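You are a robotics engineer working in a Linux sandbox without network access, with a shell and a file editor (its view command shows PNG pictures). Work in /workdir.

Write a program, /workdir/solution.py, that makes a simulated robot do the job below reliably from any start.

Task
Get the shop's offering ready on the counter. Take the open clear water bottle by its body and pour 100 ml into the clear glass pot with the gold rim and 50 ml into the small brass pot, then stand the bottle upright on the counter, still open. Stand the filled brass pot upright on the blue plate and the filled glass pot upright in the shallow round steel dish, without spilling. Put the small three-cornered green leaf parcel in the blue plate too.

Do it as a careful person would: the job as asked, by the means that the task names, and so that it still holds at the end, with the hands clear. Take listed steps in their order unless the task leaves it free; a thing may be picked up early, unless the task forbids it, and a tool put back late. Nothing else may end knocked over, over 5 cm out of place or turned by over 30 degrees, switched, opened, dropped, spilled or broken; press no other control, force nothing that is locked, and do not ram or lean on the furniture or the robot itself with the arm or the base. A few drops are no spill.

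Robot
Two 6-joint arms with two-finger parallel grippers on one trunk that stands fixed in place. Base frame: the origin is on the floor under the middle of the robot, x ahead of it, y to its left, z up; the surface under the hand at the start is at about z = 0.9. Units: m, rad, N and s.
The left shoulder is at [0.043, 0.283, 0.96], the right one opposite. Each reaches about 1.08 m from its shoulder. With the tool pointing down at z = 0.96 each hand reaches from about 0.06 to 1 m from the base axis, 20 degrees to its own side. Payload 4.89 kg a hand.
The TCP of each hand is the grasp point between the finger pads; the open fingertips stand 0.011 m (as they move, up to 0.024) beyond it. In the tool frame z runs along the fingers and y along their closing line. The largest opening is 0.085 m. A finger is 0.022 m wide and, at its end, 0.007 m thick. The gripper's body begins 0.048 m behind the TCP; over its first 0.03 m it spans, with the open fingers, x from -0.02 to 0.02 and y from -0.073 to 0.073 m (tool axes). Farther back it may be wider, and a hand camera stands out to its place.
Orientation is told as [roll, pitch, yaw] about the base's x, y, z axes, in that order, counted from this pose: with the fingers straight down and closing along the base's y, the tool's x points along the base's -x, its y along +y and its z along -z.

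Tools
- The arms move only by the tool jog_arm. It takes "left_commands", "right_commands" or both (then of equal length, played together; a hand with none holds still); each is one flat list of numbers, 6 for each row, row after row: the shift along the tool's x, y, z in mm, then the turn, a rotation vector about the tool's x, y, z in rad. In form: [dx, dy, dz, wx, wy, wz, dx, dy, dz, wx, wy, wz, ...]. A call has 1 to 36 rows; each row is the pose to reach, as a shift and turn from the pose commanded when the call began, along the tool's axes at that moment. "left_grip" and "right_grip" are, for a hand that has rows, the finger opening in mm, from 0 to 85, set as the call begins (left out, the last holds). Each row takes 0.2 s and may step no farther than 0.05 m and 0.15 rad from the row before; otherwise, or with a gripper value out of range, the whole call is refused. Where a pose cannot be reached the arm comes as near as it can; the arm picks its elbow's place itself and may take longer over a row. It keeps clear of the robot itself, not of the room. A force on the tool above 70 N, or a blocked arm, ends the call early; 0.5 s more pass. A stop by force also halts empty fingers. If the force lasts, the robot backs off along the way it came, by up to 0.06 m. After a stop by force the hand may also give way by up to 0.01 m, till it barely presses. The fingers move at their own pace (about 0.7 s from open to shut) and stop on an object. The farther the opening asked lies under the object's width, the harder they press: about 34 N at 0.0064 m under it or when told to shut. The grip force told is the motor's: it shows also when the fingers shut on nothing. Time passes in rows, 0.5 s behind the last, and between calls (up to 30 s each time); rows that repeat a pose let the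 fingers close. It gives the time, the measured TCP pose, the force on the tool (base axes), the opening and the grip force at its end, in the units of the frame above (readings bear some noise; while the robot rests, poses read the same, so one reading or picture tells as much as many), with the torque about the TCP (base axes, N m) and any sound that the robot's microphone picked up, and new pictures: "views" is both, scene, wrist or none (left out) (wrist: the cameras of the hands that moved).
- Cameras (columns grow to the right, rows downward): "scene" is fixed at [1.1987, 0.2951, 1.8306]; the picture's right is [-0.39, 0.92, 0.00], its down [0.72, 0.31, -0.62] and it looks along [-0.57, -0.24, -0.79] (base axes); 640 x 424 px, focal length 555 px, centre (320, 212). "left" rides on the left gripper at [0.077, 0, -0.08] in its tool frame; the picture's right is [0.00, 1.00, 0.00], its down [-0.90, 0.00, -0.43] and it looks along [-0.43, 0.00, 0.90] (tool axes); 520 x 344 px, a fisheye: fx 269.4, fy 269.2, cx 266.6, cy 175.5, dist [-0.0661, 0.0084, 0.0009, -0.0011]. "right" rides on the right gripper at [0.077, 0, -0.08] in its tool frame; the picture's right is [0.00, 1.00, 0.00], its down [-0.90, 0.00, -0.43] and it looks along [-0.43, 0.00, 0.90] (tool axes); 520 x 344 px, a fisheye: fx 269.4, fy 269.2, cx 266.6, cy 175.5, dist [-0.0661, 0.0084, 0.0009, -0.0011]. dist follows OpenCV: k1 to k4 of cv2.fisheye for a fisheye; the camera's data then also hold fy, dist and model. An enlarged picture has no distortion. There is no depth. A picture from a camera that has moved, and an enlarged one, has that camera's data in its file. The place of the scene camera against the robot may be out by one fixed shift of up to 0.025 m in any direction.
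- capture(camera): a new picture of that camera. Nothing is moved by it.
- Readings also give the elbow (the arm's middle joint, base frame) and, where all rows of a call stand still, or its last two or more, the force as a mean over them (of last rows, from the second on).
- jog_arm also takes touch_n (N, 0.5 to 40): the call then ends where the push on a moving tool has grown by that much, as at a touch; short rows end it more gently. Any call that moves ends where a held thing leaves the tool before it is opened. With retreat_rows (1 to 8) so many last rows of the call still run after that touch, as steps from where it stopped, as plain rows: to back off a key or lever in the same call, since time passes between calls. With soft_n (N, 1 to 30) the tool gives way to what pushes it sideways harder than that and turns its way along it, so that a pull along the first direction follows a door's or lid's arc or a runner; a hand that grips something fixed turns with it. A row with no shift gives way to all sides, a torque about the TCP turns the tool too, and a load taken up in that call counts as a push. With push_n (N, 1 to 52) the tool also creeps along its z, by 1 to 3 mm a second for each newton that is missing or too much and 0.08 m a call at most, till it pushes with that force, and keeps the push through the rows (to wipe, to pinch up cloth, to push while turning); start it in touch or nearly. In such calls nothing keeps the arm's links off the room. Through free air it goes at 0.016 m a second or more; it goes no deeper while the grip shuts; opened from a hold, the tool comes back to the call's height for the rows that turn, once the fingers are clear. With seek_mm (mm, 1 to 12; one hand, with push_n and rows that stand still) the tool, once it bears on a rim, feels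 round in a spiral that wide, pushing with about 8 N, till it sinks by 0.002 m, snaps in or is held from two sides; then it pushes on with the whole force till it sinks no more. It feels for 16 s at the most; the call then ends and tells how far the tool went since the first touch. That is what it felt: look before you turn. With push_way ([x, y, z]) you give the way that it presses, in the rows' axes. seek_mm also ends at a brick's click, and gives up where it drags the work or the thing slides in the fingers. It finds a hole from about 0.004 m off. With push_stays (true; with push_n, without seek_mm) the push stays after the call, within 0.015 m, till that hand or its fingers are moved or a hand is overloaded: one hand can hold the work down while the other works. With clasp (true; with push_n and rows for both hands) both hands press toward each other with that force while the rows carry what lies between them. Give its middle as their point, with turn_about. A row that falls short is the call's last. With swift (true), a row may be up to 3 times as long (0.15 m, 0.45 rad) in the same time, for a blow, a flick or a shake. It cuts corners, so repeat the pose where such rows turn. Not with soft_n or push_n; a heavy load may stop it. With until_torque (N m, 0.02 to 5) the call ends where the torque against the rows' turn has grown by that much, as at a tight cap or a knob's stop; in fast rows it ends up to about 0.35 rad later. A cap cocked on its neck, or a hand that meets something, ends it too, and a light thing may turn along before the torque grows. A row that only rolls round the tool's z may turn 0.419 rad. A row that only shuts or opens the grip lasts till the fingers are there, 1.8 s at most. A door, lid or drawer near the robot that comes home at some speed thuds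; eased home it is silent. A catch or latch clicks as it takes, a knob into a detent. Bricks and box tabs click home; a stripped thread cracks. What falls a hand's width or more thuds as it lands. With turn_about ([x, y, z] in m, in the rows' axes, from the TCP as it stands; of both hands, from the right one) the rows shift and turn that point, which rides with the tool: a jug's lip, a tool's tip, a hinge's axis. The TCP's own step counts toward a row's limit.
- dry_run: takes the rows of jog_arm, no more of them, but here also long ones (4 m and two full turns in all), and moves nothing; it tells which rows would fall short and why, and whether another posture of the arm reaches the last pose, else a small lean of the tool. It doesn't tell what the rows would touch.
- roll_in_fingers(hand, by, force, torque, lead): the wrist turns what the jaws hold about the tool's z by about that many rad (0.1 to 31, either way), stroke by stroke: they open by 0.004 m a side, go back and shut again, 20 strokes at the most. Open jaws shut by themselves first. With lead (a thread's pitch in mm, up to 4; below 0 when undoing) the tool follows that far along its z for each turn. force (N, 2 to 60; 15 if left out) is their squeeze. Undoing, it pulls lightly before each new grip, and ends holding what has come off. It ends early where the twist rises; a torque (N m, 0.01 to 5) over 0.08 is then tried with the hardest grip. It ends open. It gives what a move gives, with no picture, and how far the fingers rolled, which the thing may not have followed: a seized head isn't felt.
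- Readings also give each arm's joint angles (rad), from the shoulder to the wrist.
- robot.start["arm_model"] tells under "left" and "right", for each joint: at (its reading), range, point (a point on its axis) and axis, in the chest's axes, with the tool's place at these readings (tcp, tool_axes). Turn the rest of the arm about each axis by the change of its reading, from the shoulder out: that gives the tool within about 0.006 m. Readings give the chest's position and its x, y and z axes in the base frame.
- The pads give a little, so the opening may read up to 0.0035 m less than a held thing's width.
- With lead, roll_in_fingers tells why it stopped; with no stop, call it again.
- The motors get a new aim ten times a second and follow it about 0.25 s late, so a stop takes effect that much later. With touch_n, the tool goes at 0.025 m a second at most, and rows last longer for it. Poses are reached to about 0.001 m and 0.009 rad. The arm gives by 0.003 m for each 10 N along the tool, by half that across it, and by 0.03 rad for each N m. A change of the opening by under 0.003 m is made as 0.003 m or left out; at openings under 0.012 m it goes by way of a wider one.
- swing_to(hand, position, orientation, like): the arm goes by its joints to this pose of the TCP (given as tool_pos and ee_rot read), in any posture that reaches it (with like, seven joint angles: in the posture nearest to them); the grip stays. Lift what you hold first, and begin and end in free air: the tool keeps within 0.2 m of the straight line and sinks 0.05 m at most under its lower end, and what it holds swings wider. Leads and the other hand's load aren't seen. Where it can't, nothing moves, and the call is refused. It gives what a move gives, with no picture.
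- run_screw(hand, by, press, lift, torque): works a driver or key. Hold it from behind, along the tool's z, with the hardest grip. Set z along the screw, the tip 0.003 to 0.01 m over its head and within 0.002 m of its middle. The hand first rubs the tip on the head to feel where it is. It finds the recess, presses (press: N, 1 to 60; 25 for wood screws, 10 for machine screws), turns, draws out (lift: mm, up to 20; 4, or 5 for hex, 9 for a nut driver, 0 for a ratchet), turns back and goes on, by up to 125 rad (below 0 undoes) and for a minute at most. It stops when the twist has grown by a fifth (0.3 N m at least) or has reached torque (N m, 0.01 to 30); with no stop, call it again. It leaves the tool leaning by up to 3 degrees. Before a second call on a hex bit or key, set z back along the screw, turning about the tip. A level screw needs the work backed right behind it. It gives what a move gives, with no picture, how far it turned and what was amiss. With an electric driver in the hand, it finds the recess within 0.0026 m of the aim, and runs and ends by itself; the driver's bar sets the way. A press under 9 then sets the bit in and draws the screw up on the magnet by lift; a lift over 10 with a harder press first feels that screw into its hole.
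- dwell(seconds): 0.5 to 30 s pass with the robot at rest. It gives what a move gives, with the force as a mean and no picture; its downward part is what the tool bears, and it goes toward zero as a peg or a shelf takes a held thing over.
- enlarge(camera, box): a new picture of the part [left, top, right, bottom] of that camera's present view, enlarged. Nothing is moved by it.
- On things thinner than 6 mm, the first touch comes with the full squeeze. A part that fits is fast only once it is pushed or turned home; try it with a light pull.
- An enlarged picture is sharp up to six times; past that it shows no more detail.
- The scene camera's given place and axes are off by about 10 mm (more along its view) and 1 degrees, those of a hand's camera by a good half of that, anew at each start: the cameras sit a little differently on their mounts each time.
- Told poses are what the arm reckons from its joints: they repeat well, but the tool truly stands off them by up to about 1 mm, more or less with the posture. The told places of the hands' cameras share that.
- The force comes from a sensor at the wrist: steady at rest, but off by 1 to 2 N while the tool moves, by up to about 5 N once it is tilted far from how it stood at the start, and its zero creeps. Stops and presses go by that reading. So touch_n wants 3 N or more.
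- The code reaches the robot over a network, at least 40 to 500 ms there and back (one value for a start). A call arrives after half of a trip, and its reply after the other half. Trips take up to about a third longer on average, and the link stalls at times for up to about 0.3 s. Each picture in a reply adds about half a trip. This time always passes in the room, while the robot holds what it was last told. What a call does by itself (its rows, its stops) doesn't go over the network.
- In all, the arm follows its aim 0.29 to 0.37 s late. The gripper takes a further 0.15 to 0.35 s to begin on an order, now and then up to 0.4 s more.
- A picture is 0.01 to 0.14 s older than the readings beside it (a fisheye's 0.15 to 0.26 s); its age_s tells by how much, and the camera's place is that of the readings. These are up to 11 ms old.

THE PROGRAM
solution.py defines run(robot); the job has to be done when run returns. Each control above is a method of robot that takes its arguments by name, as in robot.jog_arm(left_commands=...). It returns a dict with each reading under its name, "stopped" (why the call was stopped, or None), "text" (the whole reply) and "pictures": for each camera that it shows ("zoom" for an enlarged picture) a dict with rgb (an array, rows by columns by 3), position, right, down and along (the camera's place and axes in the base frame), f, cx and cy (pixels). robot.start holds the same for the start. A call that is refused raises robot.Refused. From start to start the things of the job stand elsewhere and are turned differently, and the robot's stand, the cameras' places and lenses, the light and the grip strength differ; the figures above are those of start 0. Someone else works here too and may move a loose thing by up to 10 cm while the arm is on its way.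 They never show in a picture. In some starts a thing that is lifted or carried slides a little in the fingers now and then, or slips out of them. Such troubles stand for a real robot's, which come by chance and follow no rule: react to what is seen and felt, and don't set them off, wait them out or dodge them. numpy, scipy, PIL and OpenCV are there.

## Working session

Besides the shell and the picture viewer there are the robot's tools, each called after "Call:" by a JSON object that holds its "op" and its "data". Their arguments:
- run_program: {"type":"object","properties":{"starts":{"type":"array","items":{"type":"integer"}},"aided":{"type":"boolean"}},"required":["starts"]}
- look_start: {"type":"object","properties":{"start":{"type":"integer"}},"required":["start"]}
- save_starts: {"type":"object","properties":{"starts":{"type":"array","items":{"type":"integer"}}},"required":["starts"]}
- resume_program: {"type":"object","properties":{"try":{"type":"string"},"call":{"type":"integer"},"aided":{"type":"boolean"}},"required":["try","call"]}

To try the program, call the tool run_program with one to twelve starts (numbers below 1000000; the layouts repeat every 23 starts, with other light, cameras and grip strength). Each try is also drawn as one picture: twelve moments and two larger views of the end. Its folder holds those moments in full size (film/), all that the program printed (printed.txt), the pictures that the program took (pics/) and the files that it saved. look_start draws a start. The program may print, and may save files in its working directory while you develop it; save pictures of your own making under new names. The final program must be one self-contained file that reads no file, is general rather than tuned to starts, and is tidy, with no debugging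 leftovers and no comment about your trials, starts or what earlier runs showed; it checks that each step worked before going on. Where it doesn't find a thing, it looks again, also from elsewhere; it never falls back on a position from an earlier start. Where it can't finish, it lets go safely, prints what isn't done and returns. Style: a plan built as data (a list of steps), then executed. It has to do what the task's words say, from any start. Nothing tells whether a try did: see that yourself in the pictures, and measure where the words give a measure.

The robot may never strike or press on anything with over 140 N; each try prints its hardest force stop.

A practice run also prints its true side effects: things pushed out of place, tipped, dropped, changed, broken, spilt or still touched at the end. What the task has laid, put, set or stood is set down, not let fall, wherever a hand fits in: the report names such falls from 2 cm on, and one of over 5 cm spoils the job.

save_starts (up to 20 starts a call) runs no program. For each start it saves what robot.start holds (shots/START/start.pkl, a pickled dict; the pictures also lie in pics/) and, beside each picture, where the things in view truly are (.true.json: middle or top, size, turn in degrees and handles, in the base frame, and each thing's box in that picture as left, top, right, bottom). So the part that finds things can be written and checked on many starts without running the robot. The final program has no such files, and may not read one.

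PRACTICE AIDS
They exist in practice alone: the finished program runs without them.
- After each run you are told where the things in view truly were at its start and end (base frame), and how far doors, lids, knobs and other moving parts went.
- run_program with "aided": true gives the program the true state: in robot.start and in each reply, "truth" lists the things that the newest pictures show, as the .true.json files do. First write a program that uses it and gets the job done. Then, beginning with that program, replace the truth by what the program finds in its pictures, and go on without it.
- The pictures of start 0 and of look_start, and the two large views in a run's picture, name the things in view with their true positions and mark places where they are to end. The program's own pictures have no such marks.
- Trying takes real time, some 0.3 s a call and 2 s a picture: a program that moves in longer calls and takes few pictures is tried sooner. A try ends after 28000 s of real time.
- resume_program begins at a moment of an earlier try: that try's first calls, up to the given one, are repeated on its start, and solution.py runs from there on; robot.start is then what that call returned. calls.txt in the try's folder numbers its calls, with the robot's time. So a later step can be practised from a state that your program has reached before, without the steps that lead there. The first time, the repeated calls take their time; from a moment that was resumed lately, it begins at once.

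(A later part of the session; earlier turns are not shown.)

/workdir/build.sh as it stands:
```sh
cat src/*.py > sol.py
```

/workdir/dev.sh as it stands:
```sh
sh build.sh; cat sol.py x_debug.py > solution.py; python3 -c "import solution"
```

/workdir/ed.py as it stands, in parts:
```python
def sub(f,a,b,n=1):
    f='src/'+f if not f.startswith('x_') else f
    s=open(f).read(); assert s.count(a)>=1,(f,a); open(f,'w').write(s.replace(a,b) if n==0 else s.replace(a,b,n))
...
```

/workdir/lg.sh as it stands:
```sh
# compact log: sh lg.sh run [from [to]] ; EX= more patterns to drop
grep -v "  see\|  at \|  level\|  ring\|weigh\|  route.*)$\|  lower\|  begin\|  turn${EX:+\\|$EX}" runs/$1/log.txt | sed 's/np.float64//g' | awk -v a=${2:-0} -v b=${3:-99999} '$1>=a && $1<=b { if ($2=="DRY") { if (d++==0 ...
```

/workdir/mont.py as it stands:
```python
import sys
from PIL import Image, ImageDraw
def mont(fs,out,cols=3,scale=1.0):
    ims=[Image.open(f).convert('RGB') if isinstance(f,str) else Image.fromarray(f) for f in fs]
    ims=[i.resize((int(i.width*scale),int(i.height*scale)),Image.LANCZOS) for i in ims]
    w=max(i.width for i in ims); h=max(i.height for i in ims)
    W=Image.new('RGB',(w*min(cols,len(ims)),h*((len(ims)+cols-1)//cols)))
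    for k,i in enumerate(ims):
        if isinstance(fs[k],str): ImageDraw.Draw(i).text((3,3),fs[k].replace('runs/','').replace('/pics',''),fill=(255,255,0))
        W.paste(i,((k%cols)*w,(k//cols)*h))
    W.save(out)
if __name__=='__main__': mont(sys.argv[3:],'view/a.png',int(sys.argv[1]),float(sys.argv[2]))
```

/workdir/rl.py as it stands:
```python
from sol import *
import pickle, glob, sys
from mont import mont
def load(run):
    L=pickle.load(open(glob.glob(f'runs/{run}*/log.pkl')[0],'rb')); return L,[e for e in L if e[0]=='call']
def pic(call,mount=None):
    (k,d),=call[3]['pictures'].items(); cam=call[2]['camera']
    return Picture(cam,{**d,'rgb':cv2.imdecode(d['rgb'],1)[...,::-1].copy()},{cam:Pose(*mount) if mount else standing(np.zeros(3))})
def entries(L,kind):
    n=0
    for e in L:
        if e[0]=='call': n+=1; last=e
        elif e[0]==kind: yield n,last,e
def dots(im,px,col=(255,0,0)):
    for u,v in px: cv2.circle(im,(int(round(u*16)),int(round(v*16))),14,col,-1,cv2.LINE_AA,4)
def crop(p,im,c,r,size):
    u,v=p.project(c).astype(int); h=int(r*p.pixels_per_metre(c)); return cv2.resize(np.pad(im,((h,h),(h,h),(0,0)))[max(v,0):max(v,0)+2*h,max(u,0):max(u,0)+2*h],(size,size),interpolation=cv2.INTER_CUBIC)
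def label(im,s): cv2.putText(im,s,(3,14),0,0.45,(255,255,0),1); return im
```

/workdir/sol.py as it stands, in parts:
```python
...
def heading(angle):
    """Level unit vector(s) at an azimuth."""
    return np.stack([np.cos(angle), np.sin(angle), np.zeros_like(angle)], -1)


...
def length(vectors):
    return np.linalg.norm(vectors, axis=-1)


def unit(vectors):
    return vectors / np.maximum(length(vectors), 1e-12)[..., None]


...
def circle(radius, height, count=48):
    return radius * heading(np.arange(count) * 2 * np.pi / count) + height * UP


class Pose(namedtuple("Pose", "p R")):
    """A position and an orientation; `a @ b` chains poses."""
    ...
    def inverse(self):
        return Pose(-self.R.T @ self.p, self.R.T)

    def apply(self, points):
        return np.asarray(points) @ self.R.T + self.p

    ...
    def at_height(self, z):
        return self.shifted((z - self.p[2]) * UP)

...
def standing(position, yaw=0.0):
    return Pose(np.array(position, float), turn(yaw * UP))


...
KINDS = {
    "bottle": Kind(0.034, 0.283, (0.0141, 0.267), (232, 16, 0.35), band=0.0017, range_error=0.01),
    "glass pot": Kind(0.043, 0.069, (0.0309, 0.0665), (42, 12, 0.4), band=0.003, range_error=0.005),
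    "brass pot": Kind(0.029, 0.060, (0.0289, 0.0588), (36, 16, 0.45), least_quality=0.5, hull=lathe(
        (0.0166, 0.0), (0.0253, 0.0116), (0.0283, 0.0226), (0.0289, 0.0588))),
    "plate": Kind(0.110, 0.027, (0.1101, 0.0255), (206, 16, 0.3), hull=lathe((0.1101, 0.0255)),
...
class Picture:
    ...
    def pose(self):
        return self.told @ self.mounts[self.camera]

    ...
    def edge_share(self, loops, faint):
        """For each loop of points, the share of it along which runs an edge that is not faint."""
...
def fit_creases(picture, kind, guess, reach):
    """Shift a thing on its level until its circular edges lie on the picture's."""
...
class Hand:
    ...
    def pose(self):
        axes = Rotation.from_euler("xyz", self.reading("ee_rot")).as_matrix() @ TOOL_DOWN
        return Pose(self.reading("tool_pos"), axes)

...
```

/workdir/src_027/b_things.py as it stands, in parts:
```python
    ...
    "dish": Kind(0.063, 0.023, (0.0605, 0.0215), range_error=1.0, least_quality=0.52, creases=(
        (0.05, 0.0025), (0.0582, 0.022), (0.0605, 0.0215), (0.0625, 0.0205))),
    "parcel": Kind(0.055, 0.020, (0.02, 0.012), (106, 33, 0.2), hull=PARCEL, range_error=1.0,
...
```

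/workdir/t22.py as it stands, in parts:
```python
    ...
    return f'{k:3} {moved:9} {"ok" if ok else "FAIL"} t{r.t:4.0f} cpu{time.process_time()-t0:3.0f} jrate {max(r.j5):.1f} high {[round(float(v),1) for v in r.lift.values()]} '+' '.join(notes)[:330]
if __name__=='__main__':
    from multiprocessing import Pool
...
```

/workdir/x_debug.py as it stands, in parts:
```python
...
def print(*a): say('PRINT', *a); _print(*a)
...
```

View /workdir/view/a.png

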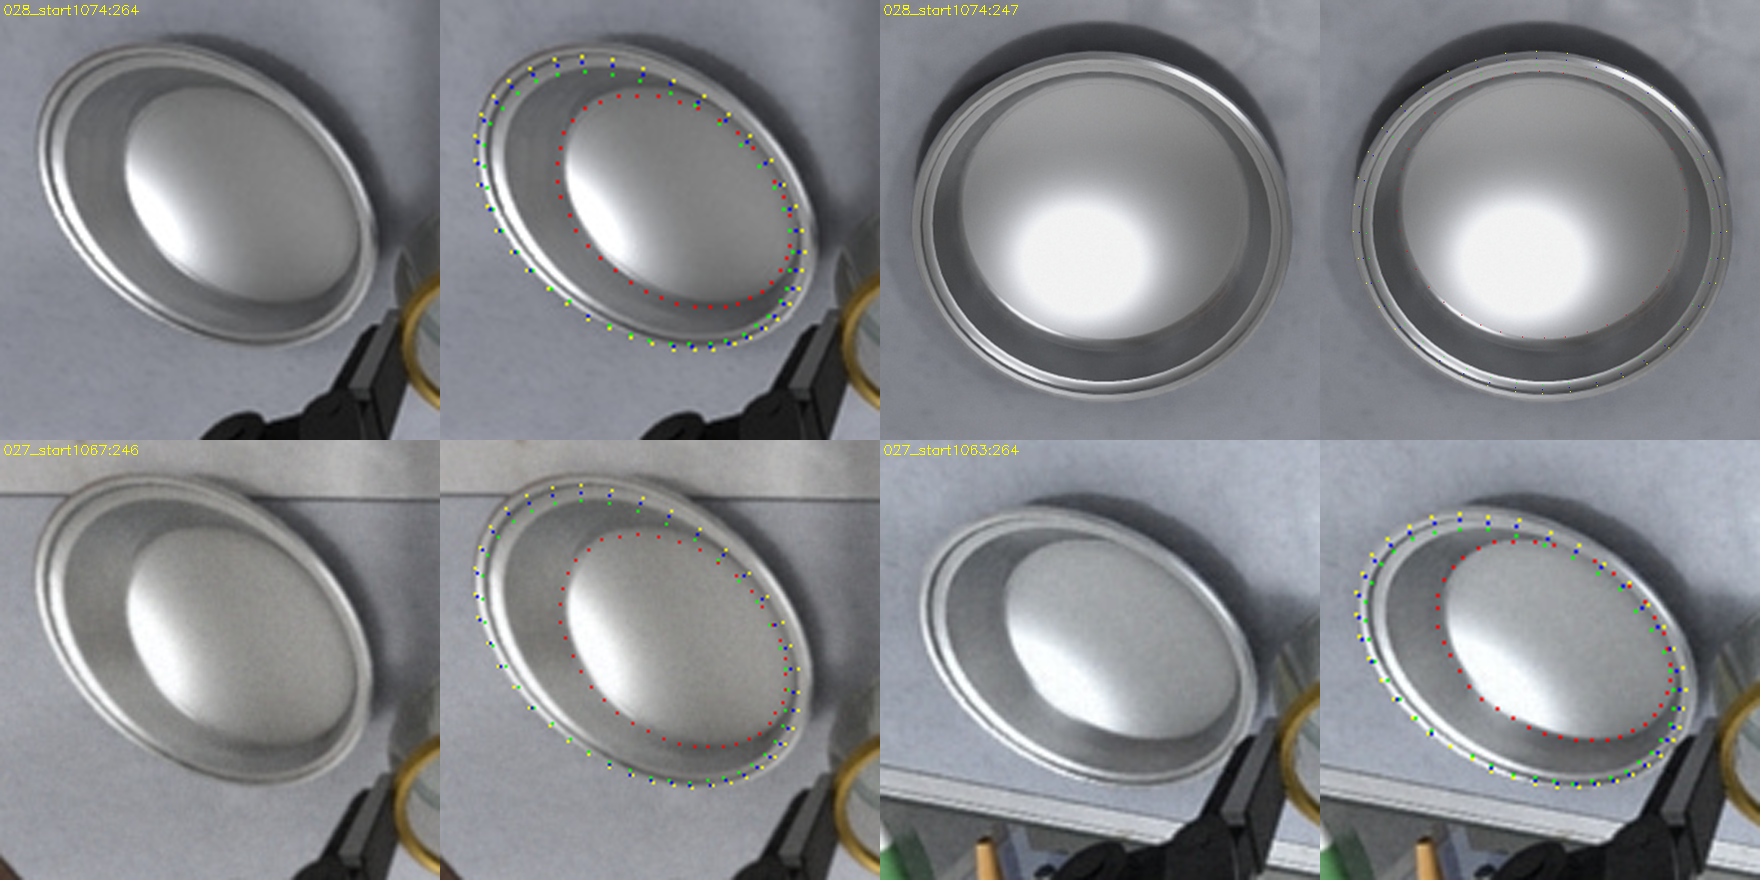

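```bash
cd /workdir; cat > t65.py <<'E'
# dataset of dish pictures with a reference place
from rl import *
D=[]
for d in sorted(glob.glob('runs/02[25678]_*')):
    if '025_start1052' in d: continue
    L=pickle.load(open(d+'/log.pkl','rb'))
    S=[(n,c,e) for n,c,e in entries(L,'sight')]
    last={}
    for n,c,e in S: last[e[2]]=e[6]
    rows=[]
    for n,c,e in S:
        if e[1]!='dish' or not e[4]: continue
        p0=pic(c,e[6]); mark=Pose(*e[5]).apply(KINDS['dish'].middle); seen=p0.pose.inverse().apply(mark)
        p=pic(c,last[e[2]]); m=p.pose.apply(seen); eye=p.pose.p; m=eye+(m-eye)*(0.9215-eye[2])/(m-eye)[2]
        rows.append(dict(run=d[5:],n=n,call=c,mount=last[e[2]],q=e[3],cam=e[2],fit=m-KINDS['dish'].middle,steep=unit(eye-m)[2],dist=length(eye-m),t=0))
    good=np.array([r['fit'] for r in rows if r['steep']>0.8 and r['q']>0.55 and r['dist']>0.3])
    if len(good)<3 or np.ptp(good,axis=0).max()>0.006: print('skip',d,len(good)); continue
    for r in rows: r['ref']=np.median(good,0)
    D+=rows
pickle.dump(D,open('dish2.pkl','wb')); print(len(D))
for cam in('scene','hand'):
  for lo,hi in((.3,.6),(.6,.7),(.7,.8),(.8,.9),(.9,1)):
    for near in(0,1):
        E=np.array([length(r['fit']-r['ref']) for r in D if lo<r['steep']<=hi and (r['cam']=='scene')==(cam=='scene') and (r['dist']<0.3)==near])*1e3
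        if len(E): print(cam,lo,hi,'near' if near else 'far',len(E),'rms',np.sqrt((E**2).mean()).round(1),'p90',np.percentile(E,90).round(1),'max',E.max().round(1))
E
python t65.py
cat > t66.py <<'E'
from rl import *
D=pickle.load(open('dish2.pkl','rb')); R=np.arange(.040,.068,.0004); Z=np.arange(0,.027,.0006); ims=[]
for name,sel in(('low near',lambda r:r['steep']<.8 and r['dist']<.3),('low far',lambda r:r['steep']<.8 and r['dist']>.3 and r['cam']!='scene'),('steep',lambda r:r['steep']>.8 and r['cam']!='scene'),('scene',lambda r:r['cam']=='scene')):
    rows=[r for r in D if sel(r) and r['q']>.52][:400:4] if name!='low near' else [r for r in D if sel(r)]
    M=0
    for r in rows:
        p=pic(r['call'],r['mount']); loops=np.array([circle(a,z,48) for z in Z for a in R])+r['ref']
        M=M+p.edge_share(loops,3.0).reshape(len(Z),len(R))/len(rows)
    pk=np.argwhere((M==maximum_filter(M,5))&(M>.4)); print(name,len(rows),[(round(R[j]*1e3,1),round(Z[i]*1e3,1),round(M[i,j],2)) for i,j in pk])
    ims.append(label(cv2.resize(cv2.applyColorMap((np.clip(M,0,1)[::-1]*255).astype(np.uint8),cv2.COLORMAP_TURBO)[...,::-1].copy(),(560,540),interpolation=cv2.INTER_NEAREST),name))
mont(ims,'view/a.png',2,1)
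E
python t66.py | sed 's/np.float64//g'
```

```text
skip runs/022_start1046 1
skip runs/027_start1058 2
skip runs/028_start1069 2
780
scene 0.3 0.6 far 66 rms 2.2 p90 3.2 max 4.1
scene 0.6 0.7 far 51 rms 1.6 p90 2.4 max 3.0
scene 0.7 0.8 far 83 rms 1.8 p90 2.8 max 3.6
scene 0.8 0.9 far 60 rms 1.2 p90 2.3 max 2.9
scene 0.9 1 far 54 rms 1.5 p90 2.0 max 4.2
hand 0.3 0.6 far 124 rms 2.6 p90 3.6 max 11.1
hand 0.3 0.6 near 9 rms 1.3 p90 1.9 max 2.6
hand 0.6 0.7 far 14 rms 1.4 p90 1.8 max 2.7
hand 0.6 0.7 near 26 rms 2.8 p90 4.3 max 6.6
hand 0.7 0.8 far 10 rms 1.2 p90 1.6 max 2.1
hand 0.7 0.8 near 13 rms 4.0 p90 6.2 max 6.5
hand 0.8 0.9 far 98 rms 1.2 p90 1.9 max 3.5
hand 0.8 0.9 near 49 rms 1.5 p90 2.2 max 4.2
hand 0.9 1 far 85 rms 1.2 p90 1.8 max 4.3
hand 0.9 1 near 38 rms 1.5 p90 2.2 max 2.8
low near 48 [((48.8), (4.2), (0.73)), ((67.6), (11.4), (0.55)), ((66.8), (13.8), (0.55)), ((60.4), (15.6), (0.69)), ((56.8), (18.6), (0.78)), ((63.2), (19.8), (0.72)), ((58.0), (21.0), (0.69)), ((59.6), (24.0), (0.64))]
low far 35 [((53.2), (0.0), (0.41)), ((66.0), (1.8), (0.47)), ((50.8), (2.4), (0.54)), ((67.6), (3.6), (0.47)), ((67.6), (8.4), (0.45)), ((67.6), (14.4), (0.46)), ((57.2), (19.2), (0.66)), ((62.8), (19.8), (0.73)), ((58.4), (21.0), (0.64)), ((62.0), (22.8), (0.7))]
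steep 67 [((49.6), (2.4), (0.6)), ((66.0), (7.8), (0.61)), ((62.4), (18.0), (0.77)), ((56.8), (19.2), (0.73)), ((59.2), (25.8), (0.66))]
scene 75 [((49.2), (3.6), (0.63)), ((66.0), (7.8), (0.56)), ((62.4), (18.6), (0.79)), ((56.8), (19.8), (0.69)), ((62.0), (22.8), (0.74))]
```

View /workdir/view/a.png

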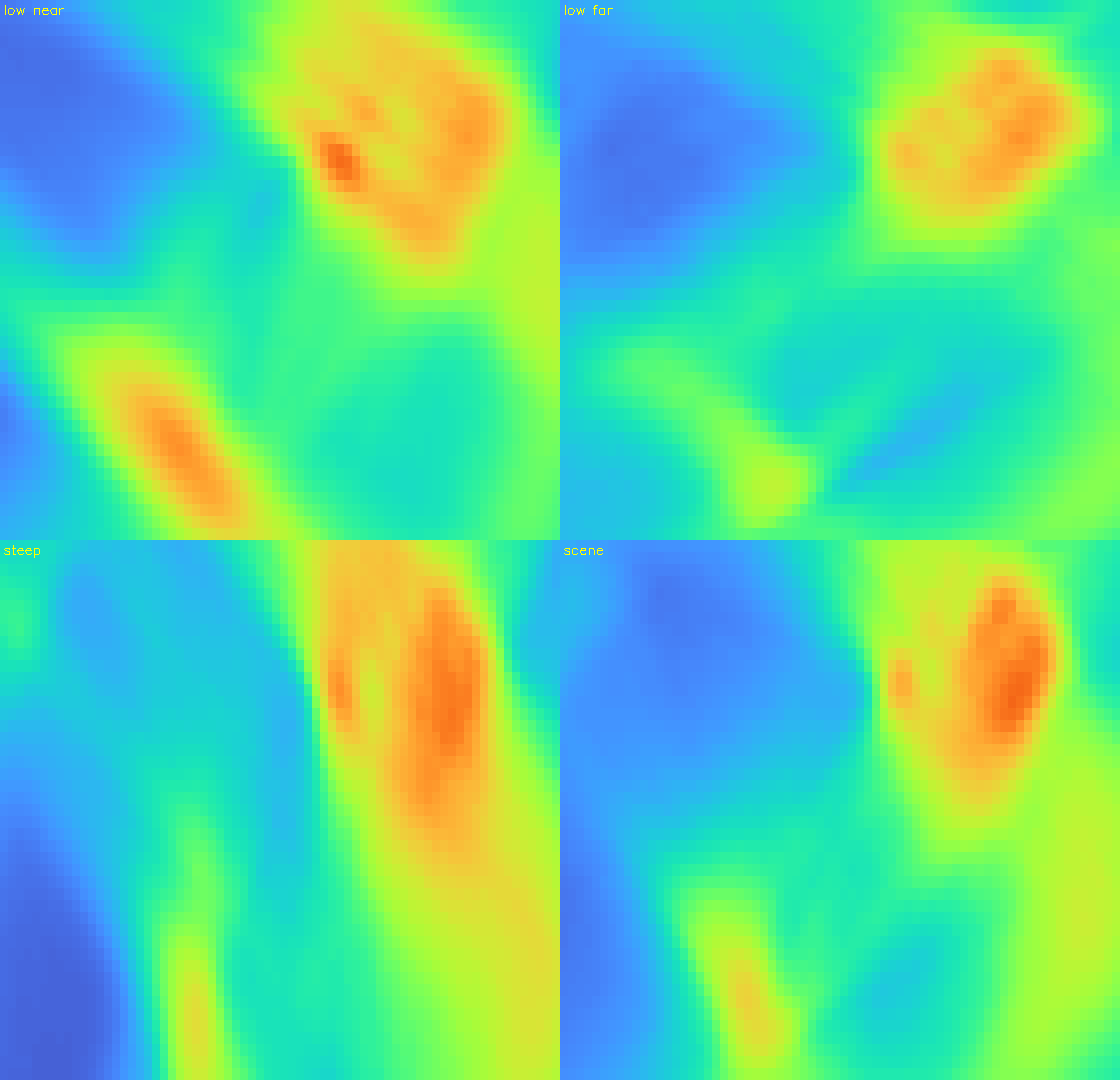

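```bash
cd /workdir; cat > t67.py <<'E'
from rl import *
from multiprocessing import Pool
D=pickle.load(open('dish2.pkl','rb'))
MOD={'old':KINDS['dish'].creases,
 'a':((0.0495,0.0033),(0.0568,0.019),(0.0629,0.0195)),
 'b':((0.0495,0.0033),(0.0568,0.019),(0.0629,0.0195),(0.0619,0.0228)),
 'c':((0.0495,0.0033),(0.0568,0.019),(0.0629,0.0195),(0.0582,0.021))}
def one(i):
    r=D[i]; p=pic(r['call'],r['mount']); rng=np.random.default_rng(i); g=r['ref']+np.r_[rng.uniform(-.005,.005,2),0]; out={}
    for k,m in MOD.items():
        kind=replace(KINDS['dish'],creases=m); f=fit_creases(p,kind,standing(g),0.022)
        out[k]=(f.pose.p-r['ref'],f.quality)
    return out
if __name__=='__main__':
    I=[i for i,r in enumerate(D) if r['dist']<.3 and r['steep']<.8 or i%4==0]
    with Pool(2) as P: O=P.map(one,I)
    pickle.dump((I,O),open('dish3.pkl','wb'))
    for name,sel in(('low near',lambda r:r['steep']<.8 and r['dist']<.3),('low far',lambda r:r['steep']<.8 and r['dist']>.3 and r['cam']!='scene'),('steep',lambda r:r['steep']>.8 and r['cam']!='scene'),('scene',lambda r:r['cam']=='scene')):
        for k in MOD:
            E=np.array([(1e3*length(o[k][0]),o[k][1]) for i,o in zip(I,O) if sel(D[i])]); ok=E[:,1]>.52
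            print(name,k,len(E),'plain',ok.sum(),'rms',np.sqrt((E[ok,0]**2).mean()).round(1),'p90',np.percentile(E[ok,0],90).round(1),'max',E[ok,0].max().round(1),'q',np.percentile(E[:,1],[5,25,50,90]).round(2))
E
time python t67.py
```

```text
low near old 48 plain 47 rms 2.9 p90 5.0 max 6.8 q [0.53 0.67 0.75 0.84]
low near a 48 plain 48 rms 1.3 p90 1.7 max 3.5 q [0.58 0.72 0.79 0.87]
low near b 48 plain 48 rms 1.2 p90 1.6 max 3.5 q [0.55 0.71 0.78 0.86]
low near c 48 plain 48 rms 1.2 p90 1.7 max 3.5 q [0.56 0.7  0.79 0.87]
low far old 37 plain 37 rms 2.5 p90 2.7 max 9.8 q [0.54 0.6  0.65 0.76]
low far a 37 plain 37 rms 1.7 p90 2.3 max 4.8 q [0.53 0.59 0.68 0.8 ]
low far b 37 plain 37 rms 1.7 p90 2.5 max 5.0 q [0.57 0.61 0.69 0.79]
low far c 37 plain 36 rms 1.7 p90 2.6 max 4.2 q [0.53 0.6  0.67 0.79]
steep old 67 plain 66 rms 1.4 p90 2.1 max 2.6 q [0.58 0.64 0.72 0.83]
steep a 67 plain 66 rms 1.1 p90 1.6 max 2.8 q [0.62 0.69 0.77 0.9 ]
steep b 67 plain 66 rms 1.0 p90 1.4 max 2.8 q [0.63 0.7  0.78 0.89]
steep c 67 plain 66 rms 1.1 p90 1.7 max 2.5 q [0.59 0.64 0.72 0.87]
scene old 80 plain 76 rms 1.8 p90 2.8 max 3.7 q [0.52 0.63 0.72 0.81]
scene a 80 plain 75 rms 1.0 p90 1.5 max 2.8 q [0.52 0.64 0.77 0.87]
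scene b 80 plain 77 rms 1.0 p90 1.3 max 2.8 q [0.54 0.66 0.78 0.87]
scene c 80 plain 70 rms 1.1 p90 1.5 max 2.5 q [0.49 0.62 0.72 0.85]
real	0m30.103s
user	0m56.985s
sys	0m1.762s
```

```bash
cd /workdir; cat > t68.py <<'E'
from t67 import *
def two(i):
    r=D[i]; p=pic(r['call'],r['mount']); rng=np.random.default_rng(i); g=r['ref']+rng.uniform(.04,.06)*heading(rng.uniform(0,6.3))
    out=[]
    for k in('old','b'):
        f=fit_creases(p,replace(KINDS['dish'],creases=MOD[k]),standing(g),0.028); out+=[f.quality if length(f.pose.p-r['ref'])>.008 else 0]
    return out
def plates(d):
    L=pickle.load(open(d+'/log.pkl','rb')); out=[]
    for n,c,e in list(entries(L,'sight'))[::3]:
        if e[1]!='dish' and e[1]!='bottle' and e[4]:
            p=pic(c,e[6]); out.append([fit_creases(p,replace(KINDS['dish'],creases=MOD[k]),standing(Pose(*e[5]).at_height(.9).p),0.028).quality for k in('old','b')]+[list(KINDS).index(e[1]),n])
    return out
if __name__=='__main__':
    with Pool(2) as P:
        O=np.array(P.map(two,range(0,len(D),5))); print('displaced',np.percentile(O,[50,90,99,100],axis=0).round(2).T)
        O=np.concatenate(P.map(plates,sorted(glob.glob('runs/027_*'))[:4])); O=O[O[:,3]<240]
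        for k in set(O[:,2]): print(list(KINDS)[int(k)],np.percentile(O[O[:,2]==k,:2],[50,90,100],axis=0).round(2).T.tolist())
E
time python t68.py; python - <<'E'
from ed import *
sub('b_things.py','(0.05, 0.0025), (0.0582, 0.022), (0.0605, 0.0215), (0.0625, 0.0205))','(0.0495, 0.0033), (0.0568, 0.019), (0.0619, 0.0228), (0.0629, 0.0195))')
E
```

```text
displaced [[0.29 0.41 0.5  0.53]
 [0.29 0.4  0.49 0.52]]
glass pot [[0.26, 0.33, 0.36], [0.26, 0.32, 0.35]]
brass pot [[0.18, 0.21, 0.25], [0.17, 0.22, 0.25]]
plate [[0.24, 0.29, 0.38], [0.24, 0.29, 0.37]]
parcel [[0.18, 0.19, 0.19], [0.18, 0.2, 0.2]]
cap [[0.19, 0.23, 0.25], [0.18, 0.22, 0.23]]
real	0m33.557s
user	1m1.725s
sys	0m3.022s
```

```bash
cd /workdir; sh dev.sh; awk 'length>100' sol.py; cp -r src src_029
```

```text
(no output)
```

Call:
{"op": "run_program", "data": {"starts": [1081,1082,1083,1084,1085,1086,1087,1088,1089,1090,1091,1092]}}

```text
start 1081: the program ran to its end; ended at 428 s after 315 calls; force stops 0; side effects: none; picture: runs/029_start1081/film.png
truly, at the start (base frame, m): water bottle middle [0.647, 0.05, 1.041], turned -74.0 degrees; glass pot middle [0.683, -0.223, 0.934], turned 20.0 degrees; brass pot middle [0.74, 0.186, 0.93], turned 148.0 degrees; counter top top [0.823, 0.051, 0.9], turned -90.0 degrees; blue plate middle [0.714, 0.422, 0.913], turned -95.0 degrees; parts dish middle [0.668, -0.387, 0.911], turned -117.0 degrees; leaf parcel middle [0.533, 0.242, 0.91], turned 128.0 degrees
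truly, at the end (base frame, m): water bottle middle [0.652, -0.013, 1.041], turned -62.0 degrees; glass pot middle [0.668, -0.388, 0.938], turned 4.0 degrees; brass pot middle [0.731, 0.453, 0.934], turned 162.0 degrees; counter top top [0.823, 0.051, 0.9], turned -90.0 degrees; blue plate middle [0.714, 0.422, 0.913], turned -95.0 degrees; parts dish middle [0.668, -0.387, 0.911], turned -117.0 degrees; leaf parcel middle [0.7, 0.395, 0.917], turned -148.0 degrees
truly, parts that move: large silver reel bail turns from 0 (shut) to 118 (open) degrees: -0 at the start, -0 to -0 on the way, -0 at the end; large silver reel rotor turns from 0 (shut) to 360 (open) degrees: 0 at the start, 0 to 0 on the way, 0 at the end; medium silver reel rotor turns from 0 (shut) to 360 (open) degrees: -0 at the start, -0 to -0 on the way, -0 at the end; small silver reel rotor turns from 0 (shut) to 360 (open) degrees: -0 at the start, -0 to -0 on the way, -0 at the end; small silver reel bail turns from 0 (shut) to 118 (open) degrees: -0 at the start, -0 to -0 on the way, -0 at the end; small silver reel crank turns from 0 (shut) to 360 (open) degrees: -0 at the start, -0 to -0 on the way, -0 at the end; bronze reel bail turns from 0 (shut) to 118 (open) degrees: -0 at the start, -0 to -0 on the way, -0 at the end; bronze reel rotor turns from 0 (shut) to 360 (open) degrees: -0 at the start, -0 to -0 on the way, -0 at the end
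Poured 101 ml into the glass pot
Poured 49 ml into the brass pot
The bottle holds 155 ml less than before
Done

start 1082: the program ran to its end; ended at 430 s after 323 calls; force stops 0; side effects: none; picture: runs/029_start1082/film.png
truly, at the start (base frame, m): water bottle middle [0.494, -0.121, 1.041], turned 88.0 degrees; glass pot middle [0.491, -0.231, 0.934], turned -35.0 degrees; brass pot middle [0.599, 0.112, 0.93], turned 82.0 degrees; counter top top [0.773, 0.001, 0.9], turned -90.0 degrees; blue plate middle [0.62, 0.364, 0.913], turned -163.0 degrees; parts dish middle [0.607, -0.424, 0.911], turned 74.0 degrees; leaf parcel middle [0.706, 0.123, 0.91], turned 8.0 degrees; bottle cap middle [0.72, -0.1, 0.908], turned -90.0 degrees
truly, at the end (base frame, m): water bottle middle [0.651, -0.135, 1.041], turned 150.0 degrees; glass pot middle [0.607, -0.425, 0.938], turned -65.0 degrees; brass pot middle [0.602, 0.397, 0.934], turned 112.0 degrees; counter top top [0.773, 0.001, 0.9], turned -90.0 degrees; blue plate middle [0.62, 0.364, 0.913], turned -163.0 degrees; parts dish middle [0.607, -0.424, 0.911], turned 74.0 degrees; leaf parcel middle [0.624, 0.321, 0.915], turned -14.0 degrees
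truly, parts that move: bronze reel bail turns from 0 (shut) to 118 (open) degrees: -0 at the start, -0 to -0 on the way, -0 at the end; bronze reel rotor turns from 0 (shut) to 360 (open) degrees: -0 at the start, -0 to -0 on the way, -0 at the end; small silver reel bail turns from 0 (shut) to 118 (open) degrees: -0 at the start, -0 to -0 on the way, -0 at the end; small silver reel rotor turns from 0 (shut) to 360 (open) degrees: -0 at the start, -0 to -0 on the way, -0 at the end; large silver reel bail turns from 0 (shut) to 118 (open) degrees: -0 at the start, -0 to -0 on the way, -0 at the end; large silver reel rotor turns from 0 (shut) to 360 (open) degrees: 0 at the start, 0 to 0 on the way, 0 at the end; medium silver reel rotor turns from 0 (shut) to 360 (open) degrees: -0 at the start, -0 to -0 on the way, -0 at the end; medium silver reel crank turns from 0 (shut) to 360 (open) degrees: -0 at the start, -0 to -0 on the way, -0 at the end
Poured 102 ml into the glass pot
Poured 51 ml into the brass pot
The bottle holds 153 ml less than before
Done

start 1083: the program ran to its end; ended at 428 s after 337 calls; force stops 0; side effects: none; picture: runs/029_start1083/film.png
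truly, at the start (base frame, m): water bottle middle [0.543, -0.002, 1.041], turned 173.0 degrees; glass pot middle [0.533, -0.242, 0.934], turned -41.0 degrees; brass pot middle [0.753, 0.095, 0.93], turned 36.0 degrees; counter top top [0.773, 0.0, 0.9], turned -90.0 degrees; blue plate middle [0.559, 0.374, 0.913], turned 3.0 degrees; parts dish middle [0.623, -0.421, 0.911], turned 71.0 degrees; leaf parcel middle [0.459, 0.134, 0.91], turned -122.0 degrees; bottle cap middle [0.72, -0.1, 0.908], turned -90.0 degrees
truly, at the end (base frame, m): water bottle middle [0.58, -0.038, 1.041], turned -170.0 degrees; glass pot middle [0.622, -0.421, 0.938], turned -55.0 degrees; brass pot middle [0.576, 0.405, 0.934], turned 36.0 degrees; counter top top [0.773, 0.0, 0.9], turned -90.0 degrees; blue plate middle [0.559, 0.374, 0.913], turned 3.0 degrees; parts dish middle [0.623, -0.421, 0.911], turned 71.0 degrees; leaf parcel middle [0.538, 0.339, 0.914], turned -56.0 degrees
truly, parts that move: bronze reel bail turns from 0 (shut) to 118 (open) degrees: -0 at the start, -0 to -0 on the way, -0 at the end; bronze reel rotor turns from 0 (shut) to 360 (open) degrees: -0 at the start, -0 to -0 on the way, -0 at the end; small silver reel bail turns from 0 (shut) to 118 (open) degrees: -0 at the start, -0 to -0 on the way, -0 at the end; small silver reel rotor turns from 0 (shut) to 360 (open) degrees: -0 at the start, -0 to -0 on the way, -0 at the end; large silver reel bail turns from 0 (shut) to 118 (open) degrees: -0 at the start, -0 to -0 on the way, -0 at the end; medium silver reel rotor turns from 0 (shut) to 360 (open) degrees: -0 at the start, -0 to -0 on the way, -0 at the end; small silver reel crank turns from 0 (shut) to 360 (open) degrees: -0 at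 the start, -0 to -0 on the way, -0 at the end; medium silver reel bail turns from 0 (shut) to 118 (open) degrees: -0 at the start, -0 to -0 on the way, -0 at the end
Poured 101 ml into the glass pot
Poured 48 ml into the brass pot
The bottle holds 152 ml less than before
Done

start 1084: the program ran to its end; ended at 437 s after 329 calls; force stops 0; side effects: none; picture: runs/029_start1084/film.png
truly, at the start (base frame, m): water bottle middle [0.552, -0.114, 1.041], turned -130.0 degrees; glass pot middle [0.632, -0.298, 0.934], turned -61.0 degrees; brass pot middle [0.495, 0.079, 0.93], turned -51.0 degrees; counter top top [0.823, 0.05, 0.9], turned -90.0 degrees; blue plate middle [0.573, 0.516, 0.913], turned 94.0 degrees; parts dish middle [0.632, -0.461, 0.911], turned 49.0 degrees; leaf parcel middle [0.751, 0.199, 0.91], turned -77.0 degrees
truly, at the end (base frame, m): water bottle middle [0.677, -0.035, 1.041], turned -70.0 degrees; glass pot middle [0.632, -0.463, 0.938], turned -77.0 degrees; brass pot middle [0.555, 0.545, 0.934], turned 9.0 degrees; counter top top [0.823, 0.05, 0.9], turned -90.0 degrees; blue plate middle [0.573, 0.516, 0.913], turned 94.0 degrees; parts dish middle [0.632, -0.461, 0.911], turned 49.0 degrees; leaf parcel middle [0.576, 0.47, 0.916], turned -13.0 degrees
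truly, parts that move: large silver reel bail turns from 0 (shut) to 118 (open) degrees: -0 at the start, -0 to -0 on the way, -0 at the end; large silver reel rotor turns from 0 (shut) to 360 (open) degrees: 0 at the start, 0 to 0 on the way, 0 at the end; small silver reel rotor turns from 0 (shut) to 360 (open) degrees: -0 at the start, -0 to -0 on the way, -0 at the end; small silver reel crank turns from 0 (shut) to 360 (open) degrees: -0 at the start, -0 to -0 on the way, -0 at the end; bronze reel rotor turns from 0 (shut) to 360 (open) degrees: -0 at the start, -0 to -0 on the way, -0 at the end; bronze reel bail turns from 0 (shut) to 118 (open) degrees: -0 at the start, -0 to -0 on the way, -0 at the end; bronze reel grip turns from 0 (shut) to 360 (open) degrees: 0 at the start, 0 to 0 on the way, 0 at the end; bronze reel crank turns from 0 (shut) to 360 (open) degrees: -0 at the start, -0 to -0 on the way, -0 at the end
Poured 102 ml into the glass pot
Poured 51 ml into the brass pot
The bottle holds 152 ml less than before
Done

start 1085: the program ran to its end; ended at 349 s after 316 calls; force stops 0; side effects: none; picture: runs/029_start1085/film.png
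truly, at the start (base frame, m): water bottle middle [0.626, -0.056, 1.041], turned -102.0 degrees; glass pot middle [0.619, -0.241, 0.934], turned -140.0 degrees; brass pot middle [0.682, 0.168, 0.93], turned -157.0 degrees; counter top top [0.823, 0.05, 0.9], turned -90.0 degrees; blue plate middle [0.611, 0.571, 0.913], turned 66.0 degrees; parts dish middle [0.635, -0.52, 0.911], turned -58.0 degrees; leaf parcel middle [0.502, 0.282, 0.91], turned 131.0 degrees
truly, at the end (base frame, m): water bottle middle [0.603, -0.036, 1.041], turned -71.0 degrees; glass pot middle [0.635, -0.522, 0.938], turned -170.0 degrees; brass pot middle [0.628, 0.601, 0.934], turned -128.0 degrees; counter top top [0.823, 0.05, 0.9], turned -90.0 degrees; blue plate middle [0.611, 0.571, 0.913], turned 66.0 degrees; parts dish middle [0.635, -0.52, 0.911], turned -58.0 degrees; leaf parcel middle [0.599, 0.543, 0.917], turned -147.0 degrees
truly, parts that move: large silver reel bail turns from 0 (shut) to 118 (open) degrees: -0 at the start, -0 to -0 on the way, -0 at the end; large silver reel rotor turns from 0 (shut) to 360 (open) degrees: 0 at the start, 0 to 0 on the way, 0 at the end; small silver reel rotor turns from 0 (shut) to 360 (open) degrees: -0 at the start, -0 to -0 on the way, -0 at the end; small silver reel bail turns from 0 (shut) to 118 (open) degrees: -0 at the start, -0 to -0 on the way, -0 at the end; small silver reel crank turns from 0 (shut) to 360 (open) degrees: -0 at the start, -0 to -0 on the way, -0 at the end; medium silver reel rotor turns from 0 (shut) to 360 (open) degrees: -0 at the start, -0 to -0 on the way, -0 at the end; medium silver reel crank turns from 0 (shut) to 360 (open) degrees: -0 at the start, -0 to -0 on the way, -0 at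 the end; small silver reel grip turns from 0 (shut) to 360 (open) degrees: 0 at the start, 0 to 0 on the way, 0 at the end
Poured 100 ml into the glass pot
Poured 49 ml into the brass pot
The bottle holds 147 ml less than before
Done

start 1086: the program ran to its end; ended at 347 s after 317 calls; force stops 0; side effects: none; picture: runs/029_start1086/film.png
truly, at the start (base frame, m): water bottle middle [0.562, -0.026, 1.041], turned 93.0 degrees; glass pot middle [0.596, -0.141, 0.934], turned -150.0 degrees; brass pot middle [0.684, 0.163, 0.93], turned -9.0 degrees; counter top top [0.823, 0.101, 0.9], turned -90.0 degrees; blue plate middle [0.662, 0.4, 0.913], turned 116.0 degrees; parts dish middle [0.64, -0.316, 0.911], turned 167.0 degrees; leaf parcel middle [0.552, 0.106, 0.91], turned -143.0 degrees
truly, at the end (base frame, m): water bottle middle [0.721, -0.055, 1.041], turned 75.0 degrees; glass pot middle [0.64, -0.317, 0.938], turned -165.0 degrees; brass pot middle [0.661, 0.435, 0.934], turned 21.0 degrees; counter top top [0.823, 0.101, 0.9], turned -90.0 degrees; blue plate middle [0.662, 0.4, 0.913], turned 116.0 degrees; parts dish middle [0.64, -0.316, 0.911], turned 167.0 degrees; leaf parcel middle [0.645, 0.378, 0.916], turned -131.0 degrees
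truly, parts that move: large silver reel bail turns from 0 (shut) to 118 (open) degrees: -0 at the start, -0 to -0 on the way, -0 at the end; large silver reel rotor turns from 0 (shut) to 360 (open) degrees: 0 at the start, 0 to 0 on the way, 0 at the end; medium silver reel rotor turns from 0 (shut) to 360 (open) degrees: -0 at the start, -0 to -0 on the way, -0 at the end; small silver reel rotor turns from 0 (shut) to 360 (open) degrees: -0 at the start, -0 to -0 on the way, -0 at the end; medium silver reel crank turns from 0 (shut) to 360 (open) degrees: -0 at the start, -0 to -0 on the way, -0 at the end; small silver reel crank turns from 0 (shut) to 360 (open) degrees: -0 at the start, -0 to -0 on the way, -0 at the end; small silver reel bail turns from 0 (shut) to 118 (open) degrees: -0 at the start, -0 to -0 on the way, -0 at the end; bronze reel rotor turns from 0 (shut) to 360 (open) degrees: -0 at the start, -0 to -0 on the way, -0 at the end
Poured 98 ml into the glass pot
Poured 48 ml into the brass pot
The bottle holds 149 ml less than before
Done

start 1087: the program ran to its end; ended at 367 s after 313 calls; force stops 0; side effects: none; picture: runs/029_start1087/film.png
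truly, at the start (base frame, m): water bottle middle [0.682, -0.088, 1.041], turned -32.0 degrees; glass pot middle [0.686, -0.226, 0.934], turned 160.0 degrees; brass pot middle [0.651, 0.077, 0.93], turned 113.0 degrees; counter top top [0.823, 0.051, 0.9], turned -90.0 degrees; blue plate middle [0.681, 0.415, 0.913], turned 120.0 degrees; parts dish middle [0.619, -0.575, 0.911], turned 106.0 degrees; leaf parcel middle [0.507, 0.161, 0.91], turned -82.0 degrees
truly, at the end (base frame, m): water bottle middle [0.627, -0.088, 1.041], turned 15.0 degrees; glass pot middle [0.619, -0.574, 0.938], turned 130.0 degrees; brass pot middle [0.7, 0.447, 0.934], turned 143.0 degrees; counter top top [0.823, 0.051, 0.9], turned -90.0 degrees; blue plate middle [0.681, 0.415, 0.913], turned 119.0 degrees; parts dish middle [0.619, -0.575, 0.911], turned 106.0 degrees; leaf parcel middle [0.663, 0.384, 0.914], turned -53.0 degrees
truly, parts that move: large silver reel bail turns from 0 (shut) to 118 (open) degrees: -0 at the start, -0 to -0 on the way, -0 at the end; large silver reel rotor turns from 0 (shut) to 360 (open) degrees: 0 at the start, 0 to 0 on the way, 0 at the end; medium silver reel rotor turns from 0 (shut) to 360 (open) degrees: -0 at the start, -0 to -0 on the way, -0 at the end; medium silver reel crank turns from 0 (shut) to 360 (open) degrees: -0 at the start, -0 to -0 on the way, -0 at the end; small silver reel rotor turns from 0 (shut) to 360 (open) degrees: -0 at the start, -0 to -0 on the way, -0 at the end; small silver reel crank turns from 0 (shut) to 360 (open) degrees: -0 at the start, -0 to -0 on the way, -0 at the end; small silver reel bail turns from 0 (shut) to 118 (open) degrees: -0 at the start, -0 to -0 on the way, -0 at the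 end; small silver reel grip turns from 0 (shut) to 360 (open) degrees: 0 at the start, 0 to 0 on the way, 0 at the end
Poured 102 ml into the glass pot
Poured 50 ml into the brass pot
The bottle holds 151 ml less than before
Done

start 1088: the program ran to its end; ended at 336 s after 316 calls; force stops 0; side effects: none; picture: runs/029_start1088/film.png
truly, at the start (base frame, m): water bottle middle [0.614, -0.035, 1.041], turned 31.0 degrees; glass pot middle [0.643, -0.185, 0.934], turned 12.0 degrees; brass pot middle [0.757, 0.189, 0.93], turned 174.0 degrees; counter top top [0.823, 0.05, 0.9], turned -90.0 degrees; blue plate middle [0.6, 0.567, 0.913], turned -119.0 degrees; parts dish middle [0.582, -0.383, 0.911], turned -22.0 degrees; leaf parcel middle [0.595, 0.354, 0.91], turned 17.0 degrees
truly, at the end (base frame, m): water bottle middle [0.602, 0.035, 1.041], turned 43.0 degrees; glass pot middle [0.581, -0.382, 0.938], turned -1.0 degrees; brass pot middle [0.6, 0.603, 0.934], turned -171.0 degrees; counter top top [0.823, 0.05, 0.9], turned -90.0 degrees; blue plate middle [0.6, 0.567, 0.913], turned -119.0 degrees; parts dish middle [0.582, -0.383, 0.911], turned -22.0 degrees; leaf parcel middle [0.6, 0.527, 0.914], turned -25.0 degrees
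truly, parts that move: large silver reel bail turns from 0 (shut) to 118 (open) degrees: -0 at the start, -0 to -0 on the way, -0 at the end; medium silver reel rotor turns from 0 (shut) to 360 (open) degrees: -0 at the start, -0 to -0 on the way, -0 at the end; large silver reel rotor turns from 0 (shut) to 360 (open) degrees: 0 at the start, 0 to 0 on the way, 0 at the end; small silver reel rotor turns from 0 (shut) to 360 (open) degrees: -0 at the start, -0 to -0 on the way, -0 at the end; medium silver reel crank turns from 0 (shut) to 360 (open) degrees: -0 at the start, -0 to -0 on the way, -0 at the end; small silver reel crank turns from 0 (shut) to 360 (open) degrees: -0 at the start, -0 to -0 on the way, -0 at the end; small silver reel grip turns from 0 (shut) to 360 (open) degrees: 0 at the start, 0 to 0 on the way, 0 at the end; small silver reel bail turns from 0 (shut) to 118 (open) degrees: -0 at the start, -0 to -0 on the way, -0 at the end
Poured 100 ml into the glass pot
Poured 48 ml into the brass pot
The bottle holds 149 ml less than before
Done

start 1089: the program ran to its end; ended at 346 s after 320 calls; force stops 0; side effects: none; picture: runs/029_start1089/film.png
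truly, at the start (base frame, m): water bottle middle [0.51, -0.036, 1.041], turned 40.0 degrees; glass pot middle [0.48, -0.206, 0.934], turned -166.0 degrees; brass pot middle [0.671, 0.139, 0.93], turned 136.0 degrees; counter top top [0.773, 0.051, 0.9], turned -90.0 degrees; blue plate middle [0.544, 0.408, 0.913], turned 137.0 degrees; parts dish middle [0.611, -0.238, 0.911], turned 1.0 degrees; leaf parcel middle [0.468, 0.112, 0.91], turned -76.0 degrees
truly, at the end (base frame, m): water bottle middle [0.628, -0.061, 1.041], turned -5.0 degrees; glass pot middle [0.61, -0.238, 0.938], turned 178.0 degrees; brass pot middle [0.542, 0.445, 0.934], turned 166.0 degrees; counter top top [0.773, 0.051, 0.9], turned -90.0 degrees; blue plate middle [0.544, 0.408, 0.913], turned 137.0 degrees; parts dish middle [0.611, -0.238, 0.911], turned 1.0 degrees; leaf parcel middle [0.525, 0.368, 0.916], turned -45.0 degrees
truly, parts that move: small silver reel rotor turns from 0 (shut) to 360 (open) degrees: -0 at the start, -0 to -0 on the way, -0 at the end; small silver reel bail turns from 0 (shut) to 118 (open) degrees: -0 at the start, -0 to -0 on the way, -0 at the end; bronze reel bail turns from 0 (shut) to 118 (open) degrees: -0 at the start, -0 to -0 on the way, -0 at the end; large silver reel bail turns from 0 (shut) to 118 (open) degrees: -0 at the start, -0 to -0 on the way, -0 at the end; large silver reel rotor turns from 0 (shut) to 360 (open) degrees: 0 at the start, 0 to 0 on the way, 0 at the end; medium silver reel rotor turns from 0 (shut) to 360 (open) degrees: -0 at the start, -0 to -0 on the way, -0 at the end; medium silver reel crank turns from 0 (shut) to 360 (open) degrees: -0 at the start, -0 to -0 on the way, -0 at the end; medium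 silver reel bail turns from 0 (shut) to 118 (open) degrees: -0 at the start, -0 to -0 on the way, -0 at the end
Poured 99 ml into the glass pot
Poured 48 ml into the brass pot
The bottle holds 148 ml less than before
Done

start 1090: the program ran to its end; ended at 571 s after 415 calls; force stops 0; side effects: none; picture: runs/029_start1090/film.png
truly, at the start (base frame, m): water bottle middle [0.699, 0.015, 1.041], turned 23.0 degrees; glass pot middle [0.701, -0.126, 0.934], turned -38.0 degrees; brass pot middle [0.549, 0.032, 0.93], turned -117.0 degrees; counter top top [0.873, 0.1, 0.9], turned -90.0 degrees; blue plate middle [0.618, 0.628, 0.913], turned 114.0 degrees; parts dish middle [0.593, -0.445, 0.911], turned 0.0 degrees; leaf parcel middle [0.65, 0.22, 0.91], turned -32.0 degrees
truly, at the end (base frame, m): water bottle middle [0.77, 0.063, 1.041], turned 21.0 degrees; glass pot middle [0.593, -0.446, 0.938], turned -69.0 degrees; brass pot middle [0.616, 0.664, 0.934], turned -42.0 degrees; counter top top [0.873, 0.1, 0.9], turned -90.0 degrees; blue plate middle [0.618, 0.628, 0.913], turned 114.0 degrees; parts dish middle [0.593, -0.445, 0.911], turned 0.0 degrees; leaf parcel middle [0.619, 0.588, 0.914], turned -25.0 degrees
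truly, parts that move: large silver reel bail turns from 0 (shut) to 118 (open) degrees: -0 at the start, -0 to -0 on the way, -0 at the end; large silver reel rotor turns from 0 (shut) to 360 (open) degrees: 0 at the start, 0 to 0 on the way, 0 at the end; medium silver reel rotor turns from 0 (shut) to 360 (open) degrees: -0 at the start, -0 to -0 on the way, -0 at the end; medium silver reel bail turns from 0 (shut) to 118 (open) degrees: -0 at the start, -0 to -0 on the way, -0 at the end; small silver reel rotor turns from 0 (shut) to 360 (open) degrees: -0 at the start, -0 to -0 on the way, -0 at the end; small silver reel crank turns from 0 (shut) to 360 (open) degrees: -0 at the start, -0 to -0 on the way, -0 at the end; bronze reel rotor turns from 0 (shut) to 360 (open) degrees: -0 at the start, -0 to -0 on the way, -0 at the end; bronze reel bail turns from 0 (shut) to 118 (open) degrees: -0 at the start, -0 to -0 on the way, -0 at the end
Poured 103 ml into the glass pot
Poured 52 ml into the brass pot
The bottle holds 152 ml less than before
put the parcel in the plate: the fingers met something above the parcel
Done

start 1091: the program ran to its end; ended at 388 s after 319 calls; force stops 0; side effects: none; picture: runs/029_start1091/film.png
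truly, at the start (base frame, m): water bottle middle [0.618, -0.071, 1.041], turned -150.0 degrees; glass pot middle [0.685, -0.242, 0.934], turned 156.0 degrees; brass pot middle [0.47, 0.004, 0.93], turned -132.0 degrees; counter top top [0.773, 0.1, 0.9], turned -90.0 degrees; blue plate middle [0.566, 0.622, 0.913], turned 160.0 degrees; parts dish middle [0.532, -0.448, 0.911], turned -85.0 degrees; leaf parcel middle [0.435, 0.141, 0.91], turned -93.0 degrees
truly, at the end (base frame, m): water bottle middle [0.672, 0.08, 1.041], turned -128.0 degrees; glass pot middle [0.532, -0.446, 0.938], turned 141.0 degrees; brass pot middle [0.568, 0.66, 0.934], turned -54.0 degrees; counter top top [0.773, 0.1, 0.9], turned -90.0 degrees; blue plate middle [0.566, 0.622, 0.913], turned 160.0 degrees; parts dish middle [0.532, -0.448, 0.911], turned -85.0 degrees; leaf parcel middle [0.548, 0.582, 0.916], turned -43.0 degrees
truly, parts that move: small silver reel rotor turns from 0 (shut) to 360 (open) degrees: -0 at the start, -0 to -0 on the way, -0 at the end; small silver reel bail turns from 0 (shut) to 118 (open) degrees: -0 at the start, -0 to -0 on the way, -0 at the end; large silver reel bail turns from 0 (shut) to 118 (open) degrees: -0 at the start, -0 to -0 on the way, -0 at the end; large silver reel rotor turns from 0 (shut) to 360 (open) degrees: 0 at the start, 0 to 0 on the way, 0 at the end; medium silver reel rotor turns from 0 (shut) to 360 (open) degrees: -0 at the start, -0 to -0 on the way, -0 at the end; small silver reel grip turns from 0 (shut) to 360 (open) degrees: 0 at the start, 0 to 0 on the way, 0 at the end; bronze reel rotor turns from 0 (shut) to 360 (open) degrees: -0 at the start, -0 to -0 on the way, -0 at the end; bronze reel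 bail turns from 0 (shut) to 118 (open) degrees: -0 at the start, -0 to -0 on the way, -0 at the end
Poured 102 ml into the glass pot
Poured 49 ml into the brass pot
The bottle holds 153 ml less than before
Done

start 1092: the program ran to its end; ended at 353 s after 341 calls; force stops 0; side effects: none; picture: runs/029_start1092/film.png
truly, at the start (base frame, m): water bottle middle [0.624, -0.099, 1.041], turned -126.0 degrees; glass pot middle [0.592, -0.35, 0.934], turned -180.0 degrees; brass pot middle [0.665, 0.031, 0.93], turned 58.0 degrees; counter top top [0.823, 0.001, 0.9], turned -90.0 degrees; blue plate middle [0.574, 0.41, 0.913], turned 90.0 degrees; parts dish middle [0.591, -0.639, 0.911], turned 101.0 degrees; leaf parcel middle [0.527, 0.113, 0.91], turned -161.0 degrees
truly, at the end (base frame, m): water bottle middle [0.58, -0.132, 1.041], turned -76.0 degrees; glass pot middle [0.591, -0.637, 0.938], turned 150.0 degrees; brass pot middle [0.575, 0.448, 0.934], turned 88.0 degrees; counter top top [0.823, 0.001, 0.9], turned -90.0 degrees; blue plate middle [0.574, 0.41, 0.913], turned 90.0 degrees; parts dish middle [0.591, -0.639, 0.911], turned 101.0 degrees; leaf parcel middle [0.559, 0.39, 0.916], turned -132.0 degrees
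truly, parts that move: large silver reel bail turns from 0 (shut) to 118 (open) degrees: -0 at the start, -0 to -0 on the way, -0 at the end; large silver reel rotor turns from 0 (shut) to 360 (open) degrees: 0 at the start, 0 to 0 on the way, 0 at the end; medium silver reel rotor turns from 0 (shut) to 360 (open) degrees: -0 at the start, -0 to -0 on the way, -0 at the end; medium silver reel crank turns from 0 (shut) to 360 (open) degrees: -0 at the start, -0 to -0 on the way, -0 at the end; small silver reel rotor turns from 0 (shut) to 360 (open) degrees: -0 at the start, -0 to -0 on the way, -0 at the end; small silver reel crank turns from 0 (shut) to 360 (open) degrees: -0 at the start, -0 to -0 on the way, -0 at the end; small silver reel bail turns from 0 (shut) to 118 (open) degrees: -0 at the start, -0 to -0 on the way, -0 at the end; bronze reel rotor turns from 0 (shut) to 360 (open) degrees: -0 at the start, -0 to -0 on the way, -0 at the end
Poured 99 ml into the glass pot
Poured 50 ml into the brass pot
The bottle holds 150 ml less than before
Done
```

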